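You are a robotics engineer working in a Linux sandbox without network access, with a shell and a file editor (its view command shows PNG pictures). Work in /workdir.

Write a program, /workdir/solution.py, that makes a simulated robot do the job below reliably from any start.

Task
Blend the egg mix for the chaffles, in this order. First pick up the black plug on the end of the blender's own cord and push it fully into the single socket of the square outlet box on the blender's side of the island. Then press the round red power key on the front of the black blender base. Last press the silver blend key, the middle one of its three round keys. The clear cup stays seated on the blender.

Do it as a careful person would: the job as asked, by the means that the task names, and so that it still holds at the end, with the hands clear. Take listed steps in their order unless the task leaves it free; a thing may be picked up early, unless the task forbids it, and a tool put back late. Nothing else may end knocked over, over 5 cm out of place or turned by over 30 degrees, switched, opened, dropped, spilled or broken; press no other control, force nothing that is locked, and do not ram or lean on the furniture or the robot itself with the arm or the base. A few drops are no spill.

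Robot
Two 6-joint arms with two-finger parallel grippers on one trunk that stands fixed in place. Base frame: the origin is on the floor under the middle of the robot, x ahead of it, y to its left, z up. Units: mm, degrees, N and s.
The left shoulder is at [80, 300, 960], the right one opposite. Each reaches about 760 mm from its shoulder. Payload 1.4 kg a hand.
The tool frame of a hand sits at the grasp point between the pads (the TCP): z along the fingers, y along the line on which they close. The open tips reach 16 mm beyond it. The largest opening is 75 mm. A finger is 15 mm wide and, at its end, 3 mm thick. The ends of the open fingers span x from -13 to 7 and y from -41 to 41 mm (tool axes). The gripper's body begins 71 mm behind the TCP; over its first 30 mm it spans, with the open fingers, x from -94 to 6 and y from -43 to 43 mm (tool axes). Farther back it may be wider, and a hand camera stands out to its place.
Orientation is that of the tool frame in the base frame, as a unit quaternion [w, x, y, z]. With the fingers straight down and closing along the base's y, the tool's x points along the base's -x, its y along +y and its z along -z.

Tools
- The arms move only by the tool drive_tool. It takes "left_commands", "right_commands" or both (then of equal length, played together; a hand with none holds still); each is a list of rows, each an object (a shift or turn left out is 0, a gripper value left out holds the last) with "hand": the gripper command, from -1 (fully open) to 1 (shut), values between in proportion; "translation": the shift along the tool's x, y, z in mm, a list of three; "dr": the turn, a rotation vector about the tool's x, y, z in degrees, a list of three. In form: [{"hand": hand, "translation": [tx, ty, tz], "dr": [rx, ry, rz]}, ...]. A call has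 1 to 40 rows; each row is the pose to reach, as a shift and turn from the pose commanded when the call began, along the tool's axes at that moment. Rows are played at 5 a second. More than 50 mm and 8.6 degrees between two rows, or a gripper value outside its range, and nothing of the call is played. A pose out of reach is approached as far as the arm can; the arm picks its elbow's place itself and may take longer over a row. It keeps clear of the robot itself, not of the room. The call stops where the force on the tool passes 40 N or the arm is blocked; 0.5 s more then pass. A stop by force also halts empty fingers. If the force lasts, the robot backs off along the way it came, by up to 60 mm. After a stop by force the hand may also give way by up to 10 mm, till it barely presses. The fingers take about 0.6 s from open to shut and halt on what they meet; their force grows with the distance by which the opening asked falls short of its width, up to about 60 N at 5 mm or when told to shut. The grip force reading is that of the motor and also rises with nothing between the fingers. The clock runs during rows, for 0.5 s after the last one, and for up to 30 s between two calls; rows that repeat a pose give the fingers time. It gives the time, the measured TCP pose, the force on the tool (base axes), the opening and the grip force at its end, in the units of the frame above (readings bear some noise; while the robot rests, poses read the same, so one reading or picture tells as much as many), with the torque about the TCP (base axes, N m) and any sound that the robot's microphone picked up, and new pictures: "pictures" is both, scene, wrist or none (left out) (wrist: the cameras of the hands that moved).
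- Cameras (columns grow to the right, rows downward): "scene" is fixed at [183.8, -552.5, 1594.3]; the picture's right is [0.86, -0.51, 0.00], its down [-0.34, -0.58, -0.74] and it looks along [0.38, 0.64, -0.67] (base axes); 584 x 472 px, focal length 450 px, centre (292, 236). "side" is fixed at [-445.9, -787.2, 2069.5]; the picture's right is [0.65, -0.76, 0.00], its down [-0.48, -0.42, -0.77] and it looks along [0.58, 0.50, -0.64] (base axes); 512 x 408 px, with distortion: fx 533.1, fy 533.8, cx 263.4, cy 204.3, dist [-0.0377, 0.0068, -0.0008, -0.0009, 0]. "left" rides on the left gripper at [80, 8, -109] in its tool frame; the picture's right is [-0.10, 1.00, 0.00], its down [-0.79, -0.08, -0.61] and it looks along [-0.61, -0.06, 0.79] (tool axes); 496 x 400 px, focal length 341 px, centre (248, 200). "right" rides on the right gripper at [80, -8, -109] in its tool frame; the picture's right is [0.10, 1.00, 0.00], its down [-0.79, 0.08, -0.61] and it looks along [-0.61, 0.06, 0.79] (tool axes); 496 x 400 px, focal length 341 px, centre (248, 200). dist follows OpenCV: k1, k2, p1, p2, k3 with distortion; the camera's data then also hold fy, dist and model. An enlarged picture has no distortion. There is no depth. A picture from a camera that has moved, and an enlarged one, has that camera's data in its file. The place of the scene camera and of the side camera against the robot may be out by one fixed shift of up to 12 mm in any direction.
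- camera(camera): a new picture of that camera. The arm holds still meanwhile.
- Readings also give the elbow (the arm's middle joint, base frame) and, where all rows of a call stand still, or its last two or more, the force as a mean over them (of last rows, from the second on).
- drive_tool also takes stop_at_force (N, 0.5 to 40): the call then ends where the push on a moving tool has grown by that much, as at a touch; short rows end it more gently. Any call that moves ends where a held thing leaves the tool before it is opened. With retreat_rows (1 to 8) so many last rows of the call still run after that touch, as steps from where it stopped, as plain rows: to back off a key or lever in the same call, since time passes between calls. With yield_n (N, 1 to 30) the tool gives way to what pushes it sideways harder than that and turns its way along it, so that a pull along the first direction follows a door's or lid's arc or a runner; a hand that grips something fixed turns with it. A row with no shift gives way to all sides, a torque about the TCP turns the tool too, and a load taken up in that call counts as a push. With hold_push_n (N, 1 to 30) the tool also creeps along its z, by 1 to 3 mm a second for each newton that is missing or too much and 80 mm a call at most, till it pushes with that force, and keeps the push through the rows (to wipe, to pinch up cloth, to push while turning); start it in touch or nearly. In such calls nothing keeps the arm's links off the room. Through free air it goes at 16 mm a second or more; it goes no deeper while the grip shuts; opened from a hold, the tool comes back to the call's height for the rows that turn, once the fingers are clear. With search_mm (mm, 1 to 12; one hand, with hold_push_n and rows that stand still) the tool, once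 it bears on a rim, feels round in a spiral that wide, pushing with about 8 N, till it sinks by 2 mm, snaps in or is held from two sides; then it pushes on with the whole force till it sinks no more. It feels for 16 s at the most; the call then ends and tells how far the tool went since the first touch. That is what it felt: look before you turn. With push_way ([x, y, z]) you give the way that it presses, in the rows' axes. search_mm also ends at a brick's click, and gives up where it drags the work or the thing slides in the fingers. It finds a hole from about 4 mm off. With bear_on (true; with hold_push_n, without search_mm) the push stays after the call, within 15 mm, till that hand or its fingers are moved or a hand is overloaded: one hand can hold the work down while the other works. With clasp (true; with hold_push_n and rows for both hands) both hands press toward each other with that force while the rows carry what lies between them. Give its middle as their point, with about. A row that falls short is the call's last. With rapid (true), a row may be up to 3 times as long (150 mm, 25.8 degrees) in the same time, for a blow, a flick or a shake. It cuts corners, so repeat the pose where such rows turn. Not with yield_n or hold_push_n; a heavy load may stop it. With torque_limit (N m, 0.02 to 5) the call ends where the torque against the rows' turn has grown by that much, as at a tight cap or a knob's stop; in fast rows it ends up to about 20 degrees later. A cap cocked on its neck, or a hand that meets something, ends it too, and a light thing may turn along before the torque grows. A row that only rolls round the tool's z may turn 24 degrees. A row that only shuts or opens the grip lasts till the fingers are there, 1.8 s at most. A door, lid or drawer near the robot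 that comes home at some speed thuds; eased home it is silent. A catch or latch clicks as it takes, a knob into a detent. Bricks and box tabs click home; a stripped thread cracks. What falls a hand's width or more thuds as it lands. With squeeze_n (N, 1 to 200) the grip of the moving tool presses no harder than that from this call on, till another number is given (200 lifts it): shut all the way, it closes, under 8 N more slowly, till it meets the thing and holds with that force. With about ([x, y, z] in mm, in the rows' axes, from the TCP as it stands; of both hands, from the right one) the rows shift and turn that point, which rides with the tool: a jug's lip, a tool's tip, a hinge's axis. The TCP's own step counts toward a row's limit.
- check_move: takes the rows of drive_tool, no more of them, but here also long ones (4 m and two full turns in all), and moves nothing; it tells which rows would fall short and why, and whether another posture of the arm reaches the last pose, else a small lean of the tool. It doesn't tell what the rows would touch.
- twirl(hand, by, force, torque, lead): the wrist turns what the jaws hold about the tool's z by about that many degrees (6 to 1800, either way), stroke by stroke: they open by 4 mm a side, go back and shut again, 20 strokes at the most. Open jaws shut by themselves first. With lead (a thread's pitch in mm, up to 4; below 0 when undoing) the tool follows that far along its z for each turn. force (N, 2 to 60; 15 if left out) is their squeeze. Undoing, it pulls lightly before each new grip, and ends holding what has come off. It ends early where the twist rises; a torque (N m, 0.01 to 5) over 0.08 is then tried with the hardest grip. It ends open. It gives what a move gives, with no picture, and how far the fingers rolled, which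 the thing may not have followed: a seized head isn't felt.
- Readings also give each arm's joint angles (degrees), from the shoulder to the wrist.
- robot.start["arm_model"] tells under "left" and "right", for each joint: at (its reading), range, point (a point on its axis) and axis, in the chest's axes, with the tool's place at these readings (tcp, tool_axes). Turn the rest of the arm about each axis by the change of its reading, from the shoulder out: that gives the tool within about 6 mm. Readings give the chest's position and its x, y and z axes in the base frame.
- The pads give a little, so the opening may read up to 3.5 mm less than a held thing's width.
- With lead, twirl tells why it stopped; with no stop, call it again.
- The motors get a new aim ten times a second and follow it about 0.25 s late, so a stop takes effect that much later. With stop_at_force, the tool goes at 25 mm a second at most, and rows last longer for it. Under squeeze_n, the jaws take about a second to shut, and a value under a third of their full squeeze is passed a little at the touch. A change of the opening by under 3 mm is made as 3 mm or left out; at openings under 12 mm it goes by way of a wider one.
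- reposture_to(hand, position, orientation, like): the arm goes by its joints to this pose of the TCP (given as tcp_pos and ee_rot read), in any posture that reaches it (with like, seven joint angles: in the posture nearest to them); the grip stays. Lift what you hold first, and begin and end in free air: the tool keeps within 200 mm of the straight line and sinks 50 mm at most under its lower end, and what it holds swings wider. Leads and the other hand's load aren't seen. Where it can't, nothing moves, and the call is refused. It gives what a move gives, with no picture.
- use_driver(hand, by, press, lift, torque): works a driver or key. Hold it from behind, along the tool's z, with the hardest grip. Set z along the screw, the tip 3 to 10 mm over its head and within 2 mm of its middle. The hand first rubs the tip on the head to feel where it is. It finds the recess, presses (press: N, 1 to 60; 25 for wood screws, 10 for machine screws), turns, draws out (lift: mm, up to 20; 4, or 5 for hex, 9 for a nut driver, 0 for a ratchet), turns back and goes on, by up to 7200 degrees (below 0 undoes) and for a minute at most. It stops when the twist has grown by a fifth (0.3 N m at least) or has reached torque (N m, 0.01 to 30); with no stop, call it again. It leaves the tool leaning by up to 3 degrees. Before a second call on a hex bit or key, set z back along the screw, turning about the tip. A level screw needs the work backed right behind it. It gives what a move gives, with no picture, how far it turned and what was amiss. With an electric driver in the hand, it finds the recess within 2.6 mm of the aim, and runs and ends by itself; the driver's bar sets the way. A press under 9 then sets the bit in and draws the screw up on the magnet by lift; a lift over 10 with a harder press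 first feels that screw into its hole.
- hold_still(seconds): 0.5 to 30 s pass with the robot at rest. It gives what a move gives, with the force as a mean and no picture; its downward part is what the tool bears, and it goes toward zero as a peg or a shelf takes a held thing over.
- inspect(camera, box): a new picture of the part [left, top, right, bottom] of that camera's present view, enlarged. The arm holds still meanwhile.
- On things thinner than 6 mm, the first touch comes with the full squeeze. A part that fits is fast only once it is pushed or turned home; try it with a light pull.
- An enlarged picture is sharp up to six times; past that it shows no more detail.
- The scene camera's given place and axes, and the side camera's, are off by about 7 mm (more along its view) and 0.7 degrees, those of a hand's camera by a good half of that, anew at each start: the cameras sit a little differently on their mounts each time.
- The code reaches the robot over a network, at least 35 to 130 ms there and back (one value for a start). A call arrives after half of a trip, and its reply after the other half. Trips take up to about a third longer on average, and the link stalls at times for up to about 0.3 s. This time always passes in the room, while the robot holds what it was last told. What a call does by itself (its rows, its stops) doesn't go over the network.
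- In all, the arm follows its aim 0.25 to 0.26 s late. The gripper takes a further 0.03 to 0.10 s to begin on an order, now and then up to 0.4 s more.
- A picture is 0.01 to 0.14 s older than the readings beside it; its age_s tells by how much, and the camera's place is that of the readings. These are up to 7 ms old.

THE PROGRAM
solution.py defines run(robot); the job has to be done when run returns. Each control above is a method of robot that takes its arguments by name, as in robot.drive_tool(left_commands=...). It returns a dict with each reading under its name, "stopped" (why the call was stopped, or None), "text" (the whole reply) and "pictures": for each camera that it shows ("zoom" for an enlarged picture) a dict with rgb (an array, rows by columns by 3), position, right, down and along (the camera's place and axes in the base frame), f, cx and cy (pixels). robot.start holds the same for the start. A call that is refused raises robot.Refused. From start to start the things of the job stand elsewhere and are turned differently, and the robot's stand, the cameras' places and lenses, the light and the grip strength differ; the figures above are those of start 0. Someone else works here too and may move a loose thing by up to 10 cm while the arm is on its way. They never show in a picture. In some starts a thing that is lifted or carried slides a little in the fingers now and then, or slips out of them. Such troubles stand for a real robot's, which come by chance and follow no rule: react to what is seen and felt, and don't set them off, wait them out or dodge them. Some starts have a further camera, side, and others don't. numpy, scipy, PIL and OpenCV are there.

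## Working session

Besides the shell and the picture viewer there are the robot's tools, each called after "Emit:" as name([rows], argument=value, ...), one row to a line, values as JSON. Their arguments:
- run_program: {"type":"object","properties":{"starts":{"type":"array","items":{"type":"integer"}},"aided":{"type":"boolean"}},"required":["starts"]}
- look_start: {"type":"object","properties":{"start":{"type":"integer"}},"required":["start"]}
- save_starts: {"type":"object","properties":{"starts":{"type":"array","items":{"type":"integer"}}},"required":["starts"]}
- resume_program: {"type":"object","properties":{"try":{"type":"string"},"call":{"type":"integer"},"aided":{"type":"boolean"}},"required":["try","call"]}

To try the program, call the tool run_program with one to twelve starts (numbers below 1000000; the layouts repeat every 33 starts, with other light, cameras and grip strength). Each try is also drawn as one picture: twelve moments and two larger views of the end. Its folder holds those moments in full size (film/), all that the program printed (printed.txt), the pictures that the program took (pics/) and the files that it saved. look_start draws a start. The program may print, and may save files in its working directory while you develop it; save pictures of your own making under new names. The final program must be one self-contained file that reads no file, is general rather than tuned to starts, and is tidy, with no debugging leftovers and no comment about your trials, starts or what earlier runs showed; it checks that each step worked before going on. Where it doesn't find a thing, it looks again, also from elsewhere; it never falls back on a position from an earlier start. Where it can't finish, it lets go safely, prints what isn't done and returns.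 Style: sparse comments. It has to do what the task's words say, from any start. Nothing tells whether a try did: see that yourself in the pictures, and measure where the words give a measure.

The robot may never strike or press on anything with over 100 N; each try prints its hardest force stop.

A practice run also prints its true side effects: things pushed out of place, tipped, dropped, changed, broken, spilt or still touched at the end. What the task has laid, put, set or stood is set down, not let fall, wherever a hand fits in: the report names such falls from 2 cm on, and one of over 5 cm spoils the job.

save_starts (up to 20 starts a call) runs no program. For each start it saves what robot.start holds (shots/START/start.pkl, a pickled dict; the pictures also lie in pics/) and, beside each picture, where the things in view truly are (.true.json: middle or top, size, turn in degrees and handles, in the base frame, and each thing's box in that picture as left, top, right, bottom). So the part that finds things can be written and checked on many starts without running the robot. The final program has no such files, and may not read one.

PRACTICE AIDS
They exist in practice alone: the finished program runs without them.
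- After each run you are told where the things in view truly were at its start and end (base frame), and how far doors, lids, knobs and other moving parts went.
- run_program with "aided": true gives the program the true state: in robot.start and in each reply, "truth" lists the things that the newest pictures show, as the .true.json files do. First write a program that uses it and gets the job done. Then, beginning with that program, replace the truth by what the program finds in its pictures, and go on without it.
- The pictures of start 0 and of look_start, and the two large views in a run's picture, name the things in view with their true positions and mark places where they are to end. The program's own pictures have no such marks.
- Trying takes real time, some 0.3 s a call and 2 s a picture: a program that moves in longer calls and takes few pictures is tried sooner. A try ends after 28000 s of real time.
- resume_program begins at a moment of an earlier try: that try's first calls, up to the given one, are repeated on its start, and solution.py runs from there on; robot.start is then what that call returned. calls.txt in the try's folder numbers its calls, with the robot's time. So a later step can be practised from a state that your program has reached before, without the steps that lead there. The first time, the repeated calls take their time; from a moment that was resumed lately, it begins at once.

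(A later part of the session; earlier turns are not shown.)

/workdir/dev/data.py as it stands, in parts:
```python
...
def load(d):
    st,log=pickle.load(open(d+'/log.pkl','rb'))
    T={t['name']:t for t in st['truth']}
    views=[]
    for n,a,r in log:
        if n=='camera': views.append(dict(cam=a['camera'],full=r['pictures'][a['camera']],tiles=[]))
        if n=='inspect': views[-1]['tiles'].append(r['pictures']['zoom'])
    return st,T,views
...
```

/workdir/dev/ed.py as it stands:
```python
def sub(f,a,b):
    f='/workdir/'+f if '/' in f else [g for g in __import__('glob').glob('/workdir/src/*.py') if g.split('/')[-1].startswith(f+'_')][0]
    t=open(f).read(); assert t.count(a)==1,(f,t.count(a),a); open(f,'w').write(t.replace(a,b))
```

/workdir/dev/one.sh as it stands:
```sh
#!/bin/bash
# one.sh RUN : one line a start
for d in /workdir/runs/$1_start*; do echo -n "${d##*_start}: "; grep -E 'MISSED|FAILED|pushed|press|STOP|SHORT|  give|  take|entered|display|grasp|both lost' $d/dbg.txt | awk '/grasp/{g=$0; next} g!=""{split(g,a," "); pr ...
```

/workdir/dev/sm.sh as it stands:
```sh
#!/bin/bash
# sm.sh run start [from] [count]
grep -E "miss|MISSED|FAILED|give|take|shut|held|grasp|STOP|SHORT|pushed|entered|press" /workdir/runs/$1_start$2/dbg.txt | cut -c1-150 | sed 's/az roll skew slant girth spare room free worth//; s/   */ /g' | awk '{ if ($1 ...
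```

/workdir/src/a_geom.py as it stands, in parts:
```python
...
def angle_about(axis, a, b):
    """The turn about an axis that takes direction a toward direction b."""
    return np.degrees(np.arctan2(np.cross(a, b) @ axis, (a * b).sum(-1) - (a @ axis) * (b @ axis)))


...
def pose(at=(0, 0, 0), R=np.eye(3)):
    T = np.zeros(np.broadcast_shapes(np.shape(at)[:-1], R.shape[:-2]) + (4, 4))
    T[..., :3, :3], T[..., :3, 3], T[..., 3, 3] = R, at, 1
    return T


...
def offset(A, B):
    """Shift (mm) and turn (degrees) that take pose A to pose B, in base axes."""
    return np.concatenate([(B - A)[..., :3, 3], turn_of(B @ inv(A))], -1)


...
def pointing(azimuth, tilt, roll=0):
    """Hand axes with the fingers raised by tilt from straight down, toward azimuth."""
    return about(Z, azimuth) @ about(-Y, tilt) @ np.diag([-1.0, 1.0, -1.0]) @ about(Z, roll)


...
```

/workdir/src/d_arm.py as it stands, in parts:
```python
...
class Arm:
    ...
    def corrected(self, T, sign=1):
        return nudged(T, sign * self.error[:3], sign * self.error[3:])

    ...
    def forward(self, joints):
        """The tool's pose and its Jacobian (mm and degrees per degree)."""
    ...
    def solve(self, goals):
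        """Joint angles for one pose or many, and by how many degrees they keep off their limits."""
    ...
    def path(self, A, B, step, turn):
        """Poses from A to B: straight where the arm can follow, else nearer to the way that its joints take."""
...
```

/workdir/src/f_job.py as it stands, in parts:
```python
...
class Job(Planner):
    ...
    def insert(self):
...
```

```bash
cd /workdir; dev/one.sh 044 | cut -c1-700; grep -h -E "^(SHORT)" runs/044*/dbg.txt | cut -c1-260 | sed 's/   */ /g' | head -30; dev/sm.sh 044 211 1 70 | cut -c1-210
```

```text
180: G(9@59) give take e P29:snap:-0.7 k9R k9RUN 
182: G(9@59) give give take e s P29:snap:-0.69 k9R k9RUN 
183: G(20@18) give take e s P29:snap:-3.82 k9R k9RUN 
192: G(30@18) e P29:snap:-0.25 k9R k9RUN 
193: G(20@18) give take e e s P29:snap:nan k9R k9R k9RUN 
195: G(20@18) e e P29:4.4: s P33:3.38: s P37:snap:-0.06 k9R k9RUN 
211: G(9@59) give take give take SHORTl:carry SHORTl:carry SHORTl:carry SHORTl:enter SHORTl:enter SHORTl:enter SHORTl:enter SHORTl:enter SHORTl:enter SHORTl:enter SHORTl:enter SHORTl:enter SHORTl:enter SHORTl:enter SHORTl:enter SHORTl:enter SHORTl:enter SHORTl:enter SHORTl:enter SHORTl:enter SHORTl:enter SHORTl:enter SHORTl:line_up SHORTl:line_up SHORTl:line_up [MISSED the plug cannot be lined up with the socket] s SHORTl:enter SHORTl:enter SHORTl:enter SHORTl:enter SHORTl:enter SHORTl:enter SHORTl:enter SHORTl:enter SHORTl:enter SHORTl:enter SHORTl:enter SHORTl:enter SHORTl:enter SHORTl:line_up SHORTl:line_up SHORTl:line_up [MISSED the plug cannot be lined up with the socket] give s SHORTl:
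213: G(9@59) give [MISSED the plug is held out of reach] give take e P29:snap:-0.48 k9R k9RUN 
215: G(9@59) give take e F40 P29:snap:-0.29 k9R k9RUN 
216: G(20@19) give take e s P29:snap:0.16 k9R k9RUN 
246: G(9@60) [MISSED the plug cannot be gripped where it lies] G(9@59) give [MISSED the plug is held out of reach] give take e P29:snap:-0.62 k9D k9R k9RUN 
249: G(20@18) give take e s P29:snap:0.17 k9R k9R k9RUN 
SHORT left settle carry [ -1.4 -6.4 -29.2 0.4 -2.3 -0.6] [-11.6 63.8 3.3 65.1 46.4 -33.4] [22, 27, 31, 35, 35, 35, 35, 35, 35, 35] ['rm can: row 1 (row 1: joint 3 at its end (1 is at the shoulder); short by 9.0 mm and 0.0 degrees)']
SHORT left settle carry [ -2.1 -4.1 -38.9 0.1 0.2 -0.3] [-11.6 63.9 1.8 65.2 46.4 -33.3] [18, 24, 29, 33, 33, 33, 33, 33, 33, 33] ['rm can: row 1 (row 1: joint 3 at its end (1 is at the shoulder); short by 7.0 mm and 0.0 degrees)']
SHORT left settle carry [ -2.8 -4.2 -34.1 0. -0.3 -0.2] [-11.6 64.5 1.7 65.2 46.4 -33.4] [18, 24, 29, 33, 33, 33, 33, 33, 33, 33] ['rm can: row 1 (row 1: joint 3 at its end (1 is at the shoulder); short by 6.0 mm and 0.0 degrees)']
SHORT left line_up enter [ -3.1 -2.4 -41.9 -0.4 -0.2 -1.1] [-11.2 64.6 1.6 65.3 46.5 -33.5] [31, 31, 32, 33, 33, 34, 34, 34] ['rm can: row 1 (row 1: joint 3 at its end (1 is at the shoulder); short by 25.0 mm and 1.0 degrees)']
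SHORT left line_up enter [ -3.1 -0.4 -40.9 -0.6 -0.5 -0.9] [-11. 64.5 1.7 65.3 46.7 -33.5] [32, 32, 32, 33, 34, 34, 34, 34] ['rm can: row 1 (row 1: joint 3 at its end (1 is at the shoulder); short by 21.0 mm and 1.0 degrees)']
SHORT left line_up enter [ -3.5 0.8 -45.9 -2.1 -0.2 -1.6] [-10.9 64.7 2.2 65.3 46.6 -33.5] [32, 32, 32, 33, 34, 34, 34, 34] ['rm can: row 1 (row 1: joint 3 at its end (1 is at the shoulder); short by 26.0 mm and 2.0 degrees)']
SHORT left line_up enter [ -3.7 1.3 -45.1 -2.1 -0.3 -1.5] [-10.8 64.9 1.9 65.4 46.6 -33.5] [32, 32, 33, 33, 34, 34, 34, 34] ['rm can: row 1 (row 1: joint 3 at its end (1 is at the shoulder); short by 20.0 mm and 2.0 degrees)']
SHORT left line_up enter [ -4.4 2.3 -45.4 -0.9 -0.9 -2. ] [-10.7 64.9 1.8 65.4 46.6 -33.4] [32, 32, 33, 33, 34, 34, 35, 35] ['rm can: row 1 (row 1: joint 3 at its end (1 is at the shoulder); short by 19.0 mm and 1.0 degrees)']
SHORT left line_up enter [ -4.7 3.2 -39.1 -1. -1.5 -1.8] [-10.6 65.1 2.6 65.3 46.6 -33.5] [32, 32, 33, 33, 34, 34, 35, 35] ['rm can: row 1 (row 1: joint 3 at its end (1 is at the shoulder); short by 20.0 mm and 1.0 degrees)']
SHORT left line_up enter [ -5.2 1.3 -26.7 0. -2.6 -0.1] [-10.4 64.9 3.6 65. 46.6 -33.5] [34, 34, 34, 35, 36, 36, 36, 36] ['rm can: row 1 (row 1: joint 3 at its end (1 is at the shoulder); short by 18.0 mm and 3.0 degrees)']
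SHORT left line_up enter [ -5.6 1.9 -27.6 0. -2.1 0.2] [-10.4 65. 3.5 65. 46.6 -33.5] [34, 34, 34, 35, 36, 36, 36, 36] ['rm can: row 1 (row 1: joint 3 at its end (1 is at the shoulder); short by 19.0 mm and 3.0 degrees)']
SHORT left line_up enter [ -5.9 0.5 -20.3 0.4 -3. 1.4] [-10.3 64.6 5. 64.4 46.6 -33.5] [35, 35, 36, 37, 37, 38, 38, 38] ['rm can: row 1 (row 1: joint 3 at its end (1 is at the shoulder); short by 20.0 mm and 4.0 degrees)']
SHORT left line_up enter [ -5.3 1.1 -35. -0.1 -0.9 1.3] [-10.2 64.7 2.1 65.2 46.9 -33.4] [35, 35, 36, 36, 37, 37, 38, 38] ['rm can: row 1 (row 1: joint 3 at its end (1 is at the shoulder); short by 20.0 mm and 4.0 degrees)']
SHORT left line_up enter [ -3.7 4.8 -23.7 -0.6 -1.2 -0.3] [ -9.9 64.7 2.7 65.1 47. -33.3] [28, 28, 29, 29, 30, 30, 31, 31] ['rm can: row 1 (row 1: joint 3 at its end (1 is at the shoulder); short by 16.0 mm and 1.0 degrees)']
SHORT left line_up enter [ -3.7 3.8 -25.4 -0.5 -1.1 -0.5] [ -9.9 64.7 2.7 65.1 47. -33.3] [28, 28, 29, 29, 30, 30, 30, 30] ['rm can: row 1 (row 1: joint 3 at its end (1 is at the shoulder); short by 14.0 mm and 2.0 degrees)']
SHORT left line_up enter [ -4.7 5.8 -20.7 -0.7 -2.7 0.2] [ -9.8 64.5 3.9 64.7 47.1 -33.1] [32, 32, 33, 33, 34, 34, 35, 35] ['rm can: row 1 (row 1: joint 3 at its end (1 is at the shoulder); short by 16.0 mm and 3.0 degrees)']
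SHORT left line_up enter [ -4. 5.7 -23.3 -0.7 -2.4 0.2] [ -9.7 64.3 4. 64.7 47.2 -33. ] [32, 32, 32, 33, 34, 34, 34, 34] ['rm can: row 1 (row 1: joint 3 at its end (1 is at the shoulder); short by 17.0 mm and 3.0 degrees)']
SHORT left line_up enter [ -3.1 7. -35.1 -0.9 -0.7 -0.4] [ -9.5 64.3 1.6 65.3 47.7 -32.3] [31, 31, 31, 32, 32, 33, 33, 33] ['rm can: row 1 (row 1: joint 3 at its end (1 is at the shoulder); short by 14.0 mm and 3.0 degrees)']
SHORT left line_up enter [ -3.2 7.9 -30.1 -0.8 -1.3 -0.3] [ -9.4 64.3 1.6 65.3 47.7 -32.1] [31, 31, 31, 32, 33, 33, 33, 33] ['rm can: row 1 (row 1: joint 3 at its end (1 is at the shoulder); short by 13.0 mm and 2.0 degrees)']
SHORT left line_up enter [ 6.5 13.3 -16.1 -0.7 -1.9 -2.6] [ -9.3 60.2 11.9 66.4 44.1 -41.8] [9, 0, 0, 0, -1, -2, -2, -100, -100] ["rm can: row 4 (row 4: the arm can't take that pose from this posture; short by 9.0 mm and 1.0 degrees)"]
SHORT left line_up enter [ 9.1 19.7 -29.1 -2.3 1.1 6.9] [-10.4 65.5 3.1 71.7 40. -47.7] [19, 27, 27, 28, 28, 29, 29, 30, 30] ['rm can: row 1 (row 1: joint 3 at its end (1 is at the shoulder); short by 4.0 mm and 3.0 degrees)']
SHORT left line_up enter [ 5.3 11.9 -19.9 -1.9 -0.2 4.9] [-10.3 65.3 2.8 70.9 41.1 -45.1] [21, 28, 28, 28, 29, 29, 30, 30, 30] ['rm can: row 1 (row 1: joint 3 at its end (1 is at the shoulder); short by 3.0 mm and 2.0 degrees)']
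SHORT left settle line_up [ 6.2 0.1 21.6 0.2 -0.8 0. ] [-10.4 60.7 9.8 69.3 41.1 -45.1] [5, 2, -100, -100, -100, -100, -100, -100] ["rm can: row 3 (row 3: the arm can't take that pose from this posture; short by 16.0 mm and 0.0 degrees)"]
SHORT left settle line_up [10.3 2.1 9.8 0.1 -0.3 0. ] [-10.3 56.8 15. 67.3 41.1 -44.9] [1, -1, -100, -100, -100, -100] ["rm can: row 3 (row 3: the arm can't take that pose from this posture; short by 15.0 mm and 0.0 degrees)"]
SHORT left settle line_up [10.1 1.2 5.9 0.1 0.2 -0.2] [-10.4 56.6 14.7 67.2 41.1 -44.7] [-2, -100, -100, -100] ["rm can: row 2 (row 2: the arm can't take that pose from this posture; short by 12.0 mm and 0.0 degrees)"]
SHORT left line_up enter [-6.1 3.5 4.4 0.8 -3.4 2.6] [-11.5 69.2 3.7 65.4 41.9 -37.6] [30, 30, 31, 32, 32, 33, 33, 33] ['rm can: row 1 (row 1: joint 3 at its end (1 is at the shoulder); short by 27.0 mm and 4.0 degrees)']
SHORT left line_up enter [ -3.6 2.8 -11.1 -0.1 -1.5 -0. ] [-11.3 68.6 1.8 66.1 42.9 -36.9] [24, 24, 24, 25, 26, 26, 26, 26] ['rm can: row 1 (row 1: joint 3 at its end (1 is at the shoulder); short by 29.0 mm and 3.0 degrees)']
SHORT left line_up enter [ -2.1 5.9 -11.9 0.2 -2. 0.2] [-11. 67.2 3.3 66. 43.2 -36.5] [24, 24, 24, 25, 25, 26, 26, 26] ['rm can: row 1 (row 1: joint 3 at its end (1 is at the shoulder); short by 20.0 mm and 2.0 degrees)']
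SHORT left line_up enter [ -0.9 7.6 -17.6 -0.6 -1.8 -0.3] [-10.3 65. 5.6 65.2 44.4 -35.8] [24, 24, 24, 25, 25, 26, 26, 26] ['rm can: row 1 (row 1: joint 3 at its end (1 is at the shoulder); short by 16.0 mm and 2.0 degrees)']
SHORT left line_up enter [ -0.6 6.8 -30.3 -0.6 -0.1 -0.7] [-10.2 65.3 1.8 66.4 44.8 -35. ] [24, 24, 24, 25, 26, 26, 26, 26] ['rm can: row 1 (row 1: joint 3 at its end (1 is at the shoulder); short by 18.0 mm and 2.0 degrees)']
 grasp az -46 tilt 54 roll 15 at 59 skew 6 slant 52 girth 9 spare 20 room 58 free 14 sight 0.9 worth -16 twist 101
 grasp az -46 tilt 54 roll 15 at 59 skew 6 slant 51 girth 9 spare 20 room 54 free 14 sight 0.9 worth -17 twist 103
[-24.610.1 67. ]
 grasp az -46 tilt 54 roll 15 at 59 skew 6 slant 51 girth 9 spare 20 room 59 free 14 sight 0.9 worth -16 twist 102
[-0.2-6.6 42.1] 0.0[0. 0.8 14.7][0.1 -0.1 0.3]
47s shut 4.5 | true [676. 84. 948.] -44.0 13
 held [ 3.5 0.4 59.8] 59.49 [-0.2 -1. 0. ] twist 89.71
 give L [-61. 98. -83.] R [60. 90. 0.] cord [ 0.5 0.9 -0. ] hook [-0.9 0.5 0. ] pad -12.0 2
 held [ 3.9 -1. 61.3] 54.18 [-0.1 -1. -0. ] twist 104.51
[-39.2-16.2 69.5] 0.0[0.5 1.2 38.1][0.4 -2.2 13.6][1.1 0.8 -1.6]
78s shut 22.4 | true [ 630. 52. 1104.] -23.0 87
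 held [ 0. 1. -10.4] -179.89 [ 1. -0. 0.] twist 103.91
 take L [-53. 77. -99.] R [ 70. 90. -75.] cord [ 0.3 0.9 -0. ] hook [-0.3 0.1 -1. ] [-208. -95. 160.] 30
 held [ -0. 1.2 -10. ] -179.93 [ 1. -0. 0.] twist 38.68
[-41.63.2 70.4] 0.0[-3.74.5 35.7] 0.0[4.9 0.7 17.5][1.2 -3. -2.1]
102s shut 29.4 | true [ 571. 44. 1075.] -21.0 90
 held [ 0. -1.6 19.1] 66.42 [ 1. -0. 0.] twist 35.85
 give L [-59. 92. -79.] R [ 30. 100. 90.] cord [0.6 0.8 0.2] hook [ 0.2 0.1 -1. ] pad -14.01 4
 held [-0.1 -2. 19. ] 61.72 [1. 0. 0.] twist 3.69
[-39.-12.5 58.4] 0.0[-4.-0.8 36.5] 0.0[-0.2-0.1 15.2] 0.81[2.8 -0.1 0.2][-0.6-0. -0.7] 1.09
135s shut 22.4 | true [ 630. 54. 1111.] -158.0 81
 held [ 0. -0.7 -12.7] -154.93 [-1. 0. 0.] twist 3.82
 take L [ -73. 63. -135.] R [50. 90. 45.] cord [ 0.3 0.9 -0.3] hook [ 0.5 -0.4 -0.7] [-210. -94. 156.] 20
 held [ 0.2 1.4 -13.7] -153.01 [-1. -0. 0.] twist -19.98
[-50.411.3 78.3] 0.0[6.9 -1.8 32.9][-0.70.4 16. ][-0.1-1.6 -2.9] 3.62[6. -6.8 -5.8][-0.2-0.7 0.4] 4.78
171s shut 19.2 | true [ 568. 45. 1062.] 141.0 108
 held [ 2. 0.2 19.4] 60.14 [-0.1 1. 0. ] twist -16.74
SHORT left settle carry [ -1.4 -6.4 -29.2 0.4 -2.3 -0.6] [-11.6 63.8 3.3 65.1 46.4 -33.4] [22, 27, 31, 35, 35, 35, 35, 35, 35, 35] ['rm can:
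SHORT left settle carry [ -2.1 -4.1 -38.9 0.1 0.2 -0.3] [-11.6 63.9 1.8 65.2 46.4 -33.3] [18, 24, 29, 33, 33, 33, 33, 33, 33, 33] ['rm can:
SHORT left settle carry [ -2.8 -4.2 -34.1 0. -0.3 -0.2] [-11.6 64.5 1.7 65.2 46.4 -33.4] [18, 24, 29, 33, 33, 33, 33, 33, 33, 33] ['rm can:
SHORT left line_up enter [ -3.1 -2.4 -41.9 -0.4 -0.2 -1.1] [-11.2 64.6 1.6 65.3 46.5 -33.5] [31, 31, 32, 33, 33, 34, 34, 34] ['rm can: row 1 
SHORT left line_up enter [ -3.1 -0.4 -40.9 -0.6 -0.5 -0.9] [-11. 64.5 1.7 65.3 46.7 -33.5] [32, 32, 32, 33, 34, 34, 34, 34] ['rm can: row 1 
SHORT left line_up enter [ -3.5 0.8 -45.9 -2.1 -0.2 -1.6] [-10.9 64.7 2.2 65.3 46.6 -33.5] [32, 32, 32, 33, 34, 34, 34, 34] ['rm can: row 1 
SHORT left line_up enter [ -3.7 1.3 -45.1 -2.1 -0.3 -1.5] [-10.8 64.9 1.9 65.4 46.6 -33.5] [32, 32, 33, 33, 34, 34, 34, 34] ['rm can: row 1 
SHORT left line_up enter [ -4.4 2.3 -45.4 -0.9 -0.9 -2. ] [-10.7 64.9 1.8 65.4 46.6 -33.4] [32, 32, 33, 33, 34, 34, 35, 35] ['rm can: row 1 
SHORT left line_up enter [ -4.7 3.2 -39.1 -1. -1.5 -1.8] [-10.6 65.1 2.6 65.3 46.6 -33.5] [32, 32, 33, 33, 34, 34, 35, 35] ['rm can: row 1 
SHORT left line_up enter [ -5.2 1.3 -26.7 0. -2.6 -0.1] [-10.4 64.9 3.6 65. 46.6 -33.5] [34, 34, 34, 35, 36, 36, 36, 36] ['rm can: row 1 
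SHORT left line_up enter [ -5.6 1.9 -27.6 0. -2.1 0.2] [-10.4 65. 3.5 65. 46.6 -33.5] [34, 34, 34, 35, 36, 36, 36, 36] ['rm can: row 1 
SHORT left line_up enter [ -5.9 0.5 -20.3 0.4 -3. 1.4] [-10.3 64.6 5. 64.4 46.6 -33.5] [35, 35, 36, 37, 37, 38, 38, 38] ['rm can: row 1 
SHORT left line_up enter [ -5.3 1.1 -35. -0.1 -0.9 1.3] [-10.2 64.7 2.1 65.2 46.9 -33.4] [35, 35, 36, 36, 37, 37, 38, 38] ['rm can: row 1 
SHORT left line_up enter [ -3.7 4.8 -23.7 -0.6 -1.2 -0.3] [ -9.9 64.7 2.7 65.1 47. -33.3] [28, 28, 29, 29, 30, 30, 31, 31] ['rm can: row 1 
SHORT left line_up enter [ -3.7 3.8 -25.4 -0.5 -1.1 -0.5] [ -9.9 64.7 2.7 65.1 47. -33.3] [28, 28, 29, 29, 30, 30, 30, 30] ['rm can: row 1 
SHORT left line_up enter [ -4.7 5.8 -20.7 -0.7 -2.7 0.2] [ -9.8 64.5 3.9 64.7 47.1 -33.1] [32, 32, 33, 33, 34, 34, 35, 35] ['rm can: row 1 
SHORT left line_up enter [ -4. 5.7 -23.3 -0.7 -2.4 0.2] [ -9.7 64.3 4. 64.7 47.2 -33. ] [32, 32, 32, 33, 34, 34, 34, 34] ['rm can: row 1 
SHORT left line_up enter [ -3.1 7. -35.1 -0.9 -0.7 -0.4] [ -9.5 64.3 1.6 65.3 47.7 -32.3] [31, 31, 31, 32, 32, 33, 33, 33] ['rm can: row 1 
SHORT left line_up enter [ -3.2 7.9 -30.1 -0.8 -1.3 -0.3] [ -9.4 64.3 1.6 65.3 47.7 -32.1] [31, 31, 31, 32, 33, 33, 33, 33] ['rm can: row 1 
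SHORT left line_up enter [ 6.5 13.3 -16.1 -0.7 -1.9 -2.6] [ -9.3 60.2 11.9 66.4 44.1 -41.8] [9, 0, 0, 0, -1, -2, -2, -100, -100] ["rm can: ro
SHORT left line_up enter [ 9.1 19.7 -29.1 -2.3 1.1 6.9] [-10.4 65.5 3.1 71.7 40. -47.7] [19, 27, 27, 28, 28, 29, 29, 30, 30] ['rm can: ro
SHORT left line_up enter [ 5.3 11.9 -19.9 -1.9 -0.2 4.9] [-10.3 65.3 2.8 70.9 41.1 -45.1] [21, 28, 28, 28, 29, 29, 30, 30, 30] ['rm can: ro
SHORT left settle line_up [ 6.2 0.1 21.6 0.2 -0.8 0. ] [-10.4 60.7 9.8 69.3 41.1 -45.1] [5, 2, -100, -100, -100, -100, -100, -100] ["rm can: r
SHORT left settle line_up [10.3 2.1 9.8 0.1 -0.3 0. ] [-10.3 56.8 15. 67.3 41.1 -44.9] [1, -1, -100, -100, -100, -100] ["rm can: row 3 (row 3
SHORT left settle line_up [10.1 1.2 5.9 0.1 0.2 -0.2] [-10.4 56.6 14.7 67.2 41.1 -44.7] [-2, -100, -100, -100] ["rm can: row 2 (row 2: the arm
 held [ 1.6 0.2 19.6] 60.78 [-0. 1. 0.] twist -100.11
MISSED the plug cannot be lined up with the socket
STOP left stopped in row 8 (left hand): the arm was blocked; the commanded pose is now the measured one
SHORT left line_up enter [-6.1 3.5 4.4 0.8 -3.4 2.6] [-11.5 69.2 3.7 65.4 41.9 -37.6] [30, 30, 31, 32, 32, 33, 33, 33] ['rm can: row 1 (row 1
SHORT left line_up enter [ -3.6 2.8 -11.1 -0.1 -1.5 -0. ] [-11.3 68.6 1.8 66.1 42.9 -36.9] [24, 24, 24, 25, 26, 26, 26, 26] ['rm can: row 1 
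SHORT left line_up enter [ -2.1 5.9 -11.9 0.2 -2. 0.2] [-11. 67.2 3.3 66. 43.2 -36.5] [24, 24, 24, 25, 25, 26, 26, 26] ['rm can: row 1 
SHORT left line_up enter [ -0.9 7.6 -17.6 -0.6 -1.8 -0.3] [-10.3 65. 5.6 65.2 44.4 -35.8] [24, 24, 24, 25, 25, 26, 26, 26] ['rm can: row 1 
SHORT left line_up enter [ -0.6 6.8 -30.3 -0.6 -0.1 -0.7] [-10.2 65.3 1.8 66.4 44.8 -35. ] [24, 24, 24, 25, 26, 26, 26, 26] ['rm can: row 1 
SHORT left line_up enter [ -2.6 5.7 -24.4 0.2 -1.2 0.2] [-10. 65.3 1.7 66.4 44.9 -35. ] [28, 28, 29, 29, 30, 30, 31, 31] ['rm can: row 1 
SHORT left line_up enter [ -2.7 5.4 -15. 0.4 -2.7 0.1] [ -9.9 65.4 3.2 66.3 45.1 -34.9] [28, 28, 28, 29, 30, 30, 30, 30] ['rm can: row 1 
SHORT left line_up enter [ -0.6 9.2 -29.6 -0.3 -0.6 -0.6] [ -9.5 64.8 1.9 66.8 45.8 -34.7] [25, 25, 26, 26, 27, 27, 28, 28] ['rm can: row 1 
SHORT left line_up enter [ -0.9 8.3 -25.4 -0.1 -1.1 -0.3] [ -9.5 64.8 1.7 66.9 45.8 -34.7] [25, 25, 26, 27, 27, 28, 28, 28] ['rm can: row 1 
SHORT left line_up enter [ -0.4 9.9 -24.4 -1. -1.1 -1. ] [ -9.4 64.8 2.1 66.8 45.9 -34.6] [23, 23, 24, 25, 25, 26, 26, 26] ['rm can: row 1 
SHORT left line_up enter [ -0.4 10.6 -24.6 -0.9 -1.1 -0.9] [ -9.3 64.8 2.3 66.8 45.9 -34.5] [23, 23, 24, 24, 25, 25, 26, 26] ['rm can: row 1 
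SHORT left line_up enter [ -0. 12.6 -24.2 -1.1 -1.8 -0.8] [ -9.2 64.7 2.4 66.8 46. -34.2] [25, 25, 26, 26, 27, 27, 28, 28] ['rm can: row 1 
SHORT left line_up enter [ 0.8 12.2 -24.7 -1. -1.9 -0.6] [ -9.2 64.1 3.4 66.7 46. -34.2] [25, 25, 26, 26, 27, 27, 28, 28] ['rm can: row 1 
SHORT left settle line_up [ 0.6 0. 17.5 -0.1 1. -0.2] [ -9.2 58.6 12.3 62.3 46. -34.1] [-100, -100, -100, -100, -100] ['rm can: row 1 (row 1:
SHORT left settle line_up [ 1.8 0. 20.9 -0. 0.3 -0.3] [ -9.2 58.2 13.6 62.2 46. -34.1] [-100, -100, -100, -100, -100, -100] ['rm can: row 1 (
```

```bash
cd /workdir/dev; cat > t30.py <<'E'
from core import *
import glob,pickle
class R: pass
r=R(); r.start=pickle.load(open('/workdir/shots/13/start.pkl','rb'))
a=Arm(r,'left')
(foot, shoulder, elbow, wrist, knuckle, hand), (swivel, pitch, _, _, yaw, roll) = a.points, a.axes
up,lo=elbow-shoulder,wrist-elbow
print(norm(up),norm(lo),'singular',a.rest[2]-angle_about(pitch,up,lo), a.range)
q=np.random.default_rng(0).uniform([-40,10,25,-60,20,-100],[40,70,120,80,160,100],(500,6))
T=a.forward(q)[0]; T2=a.forward(a.solve(T)[0])[0]; d=offset(T,T2); print(abs(d).max(0), np.median(abs(d),0))
print(offset(a.forward(a.joints)[0],a.reading))
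E
python t30.py; grep -E "^(LAG|SHORT)" -B1 ../runs/044_start211/dbg.txt | head -8 | cut -c1-200
```

```text
calib left 0.93 [-4.8 -0.2 -5.8 -0.   0.1  0. ]
263.9920832146298 252.24394938233908 singular 13.769916600790594 [[-148.  173.]
 [ -88.  118.]
 [   2.  175.]
 [ -88.   88.]
 [   2.  178.]
 [-118.  118.]]
[135.6  98.5 406.7  84.7 143.1   0. ] [0. 0. 0. 0. 0. 0.]
[-0.7 -0.2 -0.5 -0.1  0.1 -0.1]
   held [ 2.   0.2 19.4] 60.14 [-0.1  1.   0. ] twist -16.74
SHORT left settle carry [ -1.4  -6.4 -29.2   0.4  -2.3  -0.6] [-11.6  63.8   3.3  65.1  46.4 -33.4] [22, 27, 31, 35, 35, 35, 35, 35, 35, 35] ['rm can: row 1 (row 1: joint 3 at its end (1 is at the sho
SHORT left settle carry [ -2.1  -4.1 -38.9   0.1   0.2  -0.3] [-11.6  63.9   1.8  65.2  46.4 -33.3] [18, 24, 29, 33, 33, 33, 33, 33, 33, 33] ['rm can: row 1 (row 1: joint 3 at its end (1 is at the sho
SHORT left settle carry [ -2.8  -4.2 -34.1   0.   -0.3  -0.2] [-11.6  64.5   1.7  65.2  46.4 -33.4] [18, 24, 29, 33, 33, 33, 33, 33, 33, 33] ['rm can: row 1 (row 1: joint 3 at its end (1 is at the sho
--
195s #37 both 0.74 rel [-1.9  6.1 74.8] yaw 1.3 lean [ 0.4 -0.1] | true [-2.8  8.5 73.5] 137.0 1
SHORT left line_up enter [ -3.1  -2.4 -41.9  -0.4  -0.2  -1.1] [-11.2  64.6   1.6  65.3  46.5 -33.5] [31, 31, 32, 33, 33, 34, 34, 34] ['rm can: row 1 (row 1: joint 3 at its end (1 is at the shoulder);
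SHORT left line_up enter [ -3.1  -0.4 -40.9  -0.6  -0.5  -0.9] [-11.   64.5   1.7  65.3  46.7 -33.5] [32, 32, 32, 33, 34, 34, 34, 34] ['rm can: row 1 (row 1: joint 3 at its end (1 is at the shoulder);
```

```bash
cd /workdir; cat > /tmp/e3.py <<'E'
import sys; sys.path.insert(0,'/workdir/dev')
from ed import sub
sub('d', "JOINT_MARGINS = [[0, 0], [0, 0], [14, 0], [4, -4], [4, -4], [0, 0]]\n", "JOINT_MARGINS = [[0, 0], [0, 0], [18, 0], [4, -4], [4, -4], [0, 0]]\nLEAST_BEND = 27       # of the elbow, which is straight at 14 degrees\n")
sub('d', '''    def play(self, poses, grip=None, **options):
        """Drive through commanded poses."""
        poses = [self.corrected(T, -1) for T in poses]
''', '''    def bent(self, poses):
        """The poses, drawn in where they would straighten the elbow: past straight it locks against its stop."""
        joints = self.solve(poses)[0]
        lack = np.maximum(0, LEAST_BEND - joints[:, 2])
        return np.where(lack[:, None, None] > 0, self.forward(joints + np.outer(lack, [0, -0.5, 1, -0.5, 0, 0]))[0], poses)

    def play(self, poses, grip=None, **options):
        """Drive through commanded poses."""
        poses = list(self.corrected(self.bent(np.array(poses)), -1))
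''')
E
python /tmp/e3.py; cd dev; cat >> t30.py <<'E'
T=np.array([pose([x,300,1100],pointing(-45,58)) for x in range(600,800,15)])
B=a.bent(T); print(np.c_[offset(T,B),a.solve(B)[0][:,2]])
E
python t30.py | tail -14; cd ..; dev/sm.sh 044 213 1 14 | cut -c1-200; grep -E "reach|MISSED" runs/044_start{213,246}/dbg.txt | cut -c1-200; grep -E "see|grasp|MISSED" runs/044_start246/dbg.txt | head -8 | cut -c1-170
```

```text
[[   0.     0.     0.    -0.     0.     0.    34.5]
 [  -5.7   -1.    -2.8    0.    -0.    -0.    27. ]
 [ -14.7   -2.5   -9.6    0.    -0.    -0.    27. ]
 [ -24.2   -4.   -16.2    0.    -0.    -0.    27. ]
 [ -33.9   -5.5  -22.6    0.    -0.    -0.    27. ]
 [ -44.    -6.9  -28.8    0.    -0.    -0.    27. ]
 [ -54.4   -8.3  -34.9    0.    -0.    -0.    27. ]
 [ -65.1   -9.7  -40.7    0.    -0.    -0.    27. ]
 [ -76.1  -11.   -46.4    0.    -0.    -0.    27. ]
 [ -87.3  -12.3  -51.8    0.    -0.    -0.    27. ]
 [ -98.7  -13.6  -57.1    0.    -0.    -0.    27. ]
 [-110.3  -14.8  -62.3    0.    -0.    -0.    27. ]
 [-122.1  -16.   -67.2    0.    -0.    -0.    27. ]
 [-134.1  -17.2  -72.     0.    -0.    -0.    27. ]]
 grasp az -26 tilt 58 roll -105 at 60 skew 0 slant 29 girth 9 spare 24 room 7 free 13 sight 0.8 worth -10 twist -196
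 grasp az -26 tilt 58 roll -105 at 59 skew 0 slant 27 girth 9 spare 24 room 11 free 13 sight 0.8 worth -10 twist -199
[-22.49.3 66.6] 0.0
 grasp az -26 tilt 58 roll -105 at 59 skew 0 slant 27 girth 9 spare 25 room 12 free 13 sight 0.8 worth -10 twist -197
[-0.21.9 32. ][2.4 2.8 15.8][-0.2.3 -1.4] 0.74
56s shut 4.1 | true [601. 138. 930.] 36.0 67
 held [ 0.6 -0.6 61.2] 28.38 [ 0.3 -0.9 -0.2] twist -185.94
 give L [ -68. 69. -151.] R [90. 90. 45.] cord [ 0. 1. -0.] hook [-0.7 0. 0.7] pad -12.0 1
 held [ 1.3 0. 61.4] 28.12 [ 0.3 -1. -0.1] twist -179.1
MISSED the plug is held out of reach
 give L [ -72. 69. -151.] R [90. 90. 45.] cord [ 0. 1. -0.] hook [-0.7 0. 0.7] pad -12.0 2
 held [ 1.8 0.2 61.9] 28.21 [ 0.3 -0.9 -0.1] twist -184.02
[-39.8-0.3 57.8] 0.0[2.7 1.4 39.8][-0.7-0.8 13.9] 1.51[-0.61.5 -1.4] 2.1
108s shut 22.4 | true [ 504. 107. 1068.] 1.0 90
runs/044_start213/dbg.txt:   reach 10.79 5.94 (np.float64(85.27489335725303), np.float64(2.292045331411458))
runs/044_start213/dbg.txt:MISSED the plug is held out of reach
runs/044_start246/dbg.txt:MISSED the plug cannot be gripped where it lies
runs/044_start246/dbg.txt:   reach 10.19 2.98 (np.float64(82.40542565859145), np.float64(2.723925611131348))
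runs/044_start246/dbg.txt:MISSED the plug is held out of reach
  grasp az -34 tilt 58 roll -105 at 60 skew 0 slant 23 girth 9 spare 30 room 8 free 13 sight 0.7 worth -10 twist -195
44s #2 see left 0.75 0.58 off [-16.5   4.7   7.    2.5  -1.9  -0.4] at [596.  137.  933.3] yaw -148 tilt 67 | true [600. 139. 929.] 33.0 67 ERR [-4.  -2.   4.3] RAW [ 0.7
44s #3 see left 0.71 0.64 off [ 24.6  -6.5 -32.7  -7.2  12.6  21.1] at [634.6 123.7 893.9] yaw -126 tilt 65 | true [600. 139. 929.] 33.0 67 ERR [ 34.6 -15.3 -35.1] RAW [ 
MISSED the plug cannot be gripped where it lies
  grasp az -26 tilt 58 roll -105 at 59 skew 0 slant 30 girth 9 spare 24 room 6 free 13 sight 0.8 worth -11 twist -196
102s #10 see left 0.75 0.70 off [-15.1   5.2   8.4   3.   -3.7   0.8] at [598.4 136.5 933.4] yaw -148 tilt 67 | true [600. 139. 929.] 33.0 67 ERR [-1.6 -2.5  4.4] RAW [ 2
  grasp az -26 tilt 58 roll -105 at 59 skew 0 slant 27 girth 9 spare 24 room 11 free 13 sight 0.7 worth -10 twist -198
105s #11 see left 0.81 0.80 off [-7.9  1.8  5.5 -1.5  4.  -0.2] at [590.9 138.5 935.1] yaw -148 tilt 66 | true [600. 139. 929.] 33.0 67 ERR [-9.1 -0.5  6.1] RAW [-6.9 -1.
```

```bash
cd /workdir; wc -l src/*.py; cat dev/build.py; cat dev/devsol.py; cat src/a_geom.py src/b_shape.py
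```

```text
   94 src/a_geom.py
  122 src/b_shape.py
  285 src/c_view.py
   80 src/cc_things.py
  242 src/d_arm.py
  130 src/e_find.py
  230 src/ee_plan.py
  551 src/f_job.py
 1734 total
import glob,re,sys
parts=[]
for f in sorted(glob.glob('/workdir/src/*.py')):
    t=''.join(l for l in open(f) if not l.rstrip().endswith('#DBG'))
    t=re.sub(r'(?m)^(\s+)reply = (arm\.play\(.*)$',lambda m:m.group(1)+m.group(2),t) if 'reply.get' not in t and 'reply[' not in t else t
    parts.append(t.strip('\n'))
s='\n\n\n'.join(parts)+'\n'
open(sys.argv[1] if len(sys.argv)>1 else '/workdir/solution.py','w').write(s)
print(len(s.splitlines()),'lines')
import sys; sys.path.insert(0,'/workdir/dev')
import core
run=core.main
"""Plug the blender in, then press its power key and its blend key."""
import collections
import functools
import itertools

import cv2
import numpy as np
from numpy.lib.stride_tricks import sliding_window_view
from numpy.linalg import inv, norm
from scipy.spatial import ConvexHull
from scipy.spatial.transform import Rotation

X, Y, Z = np.eye(3)


# ---------------------------------------------------------------- geometry

def unit(v):
    return v / (norm(v, axis=-1, keepdims=True) + 1e-12)


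def rot(degrees):
    degrees = np.array(degrees, float)
    return Rotation.from_rotvec(degrees.reshape(-1, 3), degrees=True).as_matrix().reshape(degrees.shape + (3,))


def about(axis, degrees):
    return rot(np.multiply.outer(degrees, axis))


def arccos(cosine):
    return np.degrees(np.arccos(np.clip(cosine, -1, 1)))


def angle_about(axis, a, b):
    """The turn about an axis that takes direction a toward direction b."""
    return np.degrees(np.arctan2(np.cross(a, b) @ axis, (a * b).sum(-1) - (a @ axis) * (b @ axis)))


def turn_of(R):
    return Rotation.from_matrix(R[..., :3, :3].reshape(-1, 3, 3)).as_rotvec(degrees=True).reshape(R.shape[:-2] + (3,))


def pose(at=(0, 0, 0), R=np.eye(3)):
    T = np.zeros(np.broadcast_shapes(np.shape(at)[:-1], R.shape[:-2]) + (4, 4))
    T[..., :3, :3], T[..., :3, 3], T[..., 3, 3] = R, at, 1
    return T


def apply(T, points):
    """One pose on many points, or many poses on one point."""
    return np.asarray(points, float) @ T[..., :3, :3].swapaxes(-1, -2) + T[..., :3, 3]


def placed(R, point, at):
    """The pose with axes R whose own point lies at a place."""
    return pose(at - R @ point, R)


def nudged(T, shift=(0, 0, 0), turn=(0, 0, 0)):
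    return pose(T[..., :3, 3] + shift, rot(turn) @ T[..., :3, :3])


def backed(T, back, up=0):
    return nudged(T, Z * up - T[..., :3, 2] * back)


def offset(A, B):
    """Shift (mm) and turn (degrees) that take pose A to pose B, in base axes."""
    return np.concatenate([(B - A)[..., :3, 3], turn_of(B @ inv(A))], -1)


def gap(A, B):
    d = offset(A, B)
    return norm(d[:3]), norm(d[3:])


def heading(v):
    return np.degrees(np.arctan2(v[..., 1], v[..., 0]))


def level(azimuth):
    return rot(Z * azimuth) @ X


def pointing(azimuth, tilt, roll=0):
    """Hand axes with the fingers raised by tilt from straight down, toward azimuth."""
    return about(Z, azimuth) @ about(-Y, tilt) @ np.diag([-1.0, 1.0, -1.0]) @ about(Z, roll)


def combinations(*values):
    return np.array(list(itertools.product(*values)), float).T


# ------------------------------------------------------------------ shapes

def ring(z, a, b, r, at=(0, 0), steps=5):
    """A rounded rectangle with half sides a and b at height z."""
    r = min(r, a, b)
    angle = np.linspace(0, np.pi / 2, steps)
    quarter = np.c_[a - r + r * np.cos(angle), b - r + r * np.sin(angle)]
    xy = np.vstack([quarter * s for s in ((1, 1), (-1, 1), (-1, -1), (1, -1))]) + at
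    return np.c_[xy, np.full(len(xy), z)]


def loft(*sections, **options):
    return np.vstack([ring(*s, **options) for s in sections])


def loop(points):
    points = np.asarray(points, float)
    return np.stack([points, np.roll(points, -1, 0)], 1)


def oblong(x, y, a, b):
    return loop([(x - a, y - b, 0), (x + a, y - b, 0), (x + a, y + b, 0), (x - a, y + b, 0)])


def circle(x, y, r, z=0):
    angle = np.arange(32) * np.pi / 16
    return loop(np.c_[x + r * np.cos(angle), y + r * np.sin(angle), np.full(32, z)])


def spread(segments, step):
    """Evenly spaced points on a list of segments, with their directions."""
    along = segments[:, 1] - segments[:, 0]
    length = norm(along, axis=1)
    ends = np.cumsum(length)
    s = np.arange(step / 2, ends[-1], step)
    i = np.searchsorted(ends, s)
    tangent = along[i] / length[i, None]
    return segments[i, 1] - tangent * (ends[i] - s)[:, None], tangent, i


class Shape:
    """A union of convex pieces, with marks: (segments, the way their face looks).

    A light shape is brighter than what lies round it and than its marks. Its outline below floor is left out.
    """

    def __init__(self, pieces, marks=(), step=1.5, contrast=0.001, light=False, floor=-np.inf):
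        hulls = [ConvexHull(p) for p in pieces]
        self.pieces = [h.points[h.vertices] for h in hulls]
        planes = [np.unique(h.equations.round(5), axis=0) for h in hulls]
        self.planes = np.vstack(planes)
        self.first = np.cumsum([0] + [len(p) for p in planes[:-1]])
        self.marks = [(spread(m, step)[:2], face) for m, face in marks]
        self.step, self.contrast, self.light, self.floor = step, contrast, light, floor
        corners = np.vstack(self.pieces)
        self.middle = (corners.min(0) + corners.max(0)) / 2
        self.radius = norm(corners - self.middle, axis=1).max()
        self.corners = corners
        self.sketches = {}

    def skin(self):
        """Points on the surface, for tests of clearance."""
        edges = np.vstack([piece[ConvexHull(piece).simplices[:, :2]] for piece in self.pieces])
        return np.vstack([self.corners, spread(edges, 25)[0]])

    def depth(self, eye, points):
        """How far before each point its ray from the eye enters the shape (-inf: a miss)."""
        rays = points - eye
        reach = norm(rays, axis=1)
        slope = (rays / reach[:, None]) @ self.planes[:, :3].T
        t = -(self.planes[:, :3] @ eye + self.planes[:, 3]) / np.where(slope == 0, 1e-12, slope)
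        enter = np.maximum.reduceat(np.where(slope < 0, t, 0), self.first, axis=1)
        leave = np.minimum.reduceat(np.where(slope >= 0, t, np.inf), self.first, axis=1)
        return reach - np.where(enter < leave, enter, np.inf).min(1)

    def distance(self, points):
        """A lower bound on each point's distance from the shape; below 0 inside it."""
        d = points @ self.planes[:, :3].T + self.planes[:, 3]
        return np.maximum.reduceat(d, self.first, axis=1).min(1)

    def outline(self, eye):
        """Points of the visible edges, as seen from eye, with their outward normals."""
        ahead = unit(self.middle - eye)
        right = unit(np.cross(ahead, np.eye(3)[np.argmin(abs(ahead))]))
        axes = np.stack([right, np.cross(ahead, right), ahead], 1)
        reach = norm(self.middle - eye)
        segments = []
        for piece in self.pieces:
            seen = (piece - eye) @ axes
            flat = (seen[:, :2] / seen[:, 2:] * reach).astype(np.float32)
            segments.append(loop(piece[cv2.convexHull(flat, returnPoints=False)[:, 0]]))
        points, tangent, _ = spread(np.vstack(segments), self.step)
        across = np.cross(tangent, unit(points - eye))
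        normals = unit(across)
        keep = (self.depth(eye, points + 0.3 * normals) < -2) & (points[:, 2] > self.floor)
        keep &= np.random.default_rng(0).random(len(points)) < norm(across, axis=1)
        found = [(points[keep], normals[keep])]
        for (points, tangent), face in self.marks:
            rays = unit(points - eye)
            keep = (rays @ face < -0.05) & (self.depth(eye, points) < 2)
            found.append((points[keep], unit(np.cross(tangent, rays))[keep]))
        return [np.vstack(part) for part in zip(*found)]

    def sketch(self, toward, edges=64, fills=16):
        """A fixed number of outline points and inner points for a way of looking."""
        key = tuple(np.round(toward * 9).astype(int))
        if key not in self.sketches:
            ahead = unit(np.array(key, float))
            eye = self.middle - ahead * 8 * self.radius
            points, normals = self.outline(eye)
            pick = np.linspace(0, len(points) - 1, edges).astype(int)
            inner = points - normals * self.radius * 0.12
            deep = np.ones(len(inner), bool)
            for side in (np.cross(normals, ahead), -np.cross(normals, ahead), -normals):
                deep &= np.isfinite(self.depth(eye, inner + side * self.radius * 0.1))
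            inner = np.vstack([inner[deep], self.middle])
            inner = inner[np.linspace(0, len(inner) - 1, fills).astype(int)]
            self.sketches[key] = points[pick], normals[pick], inner
        return self.sketches[key]
```

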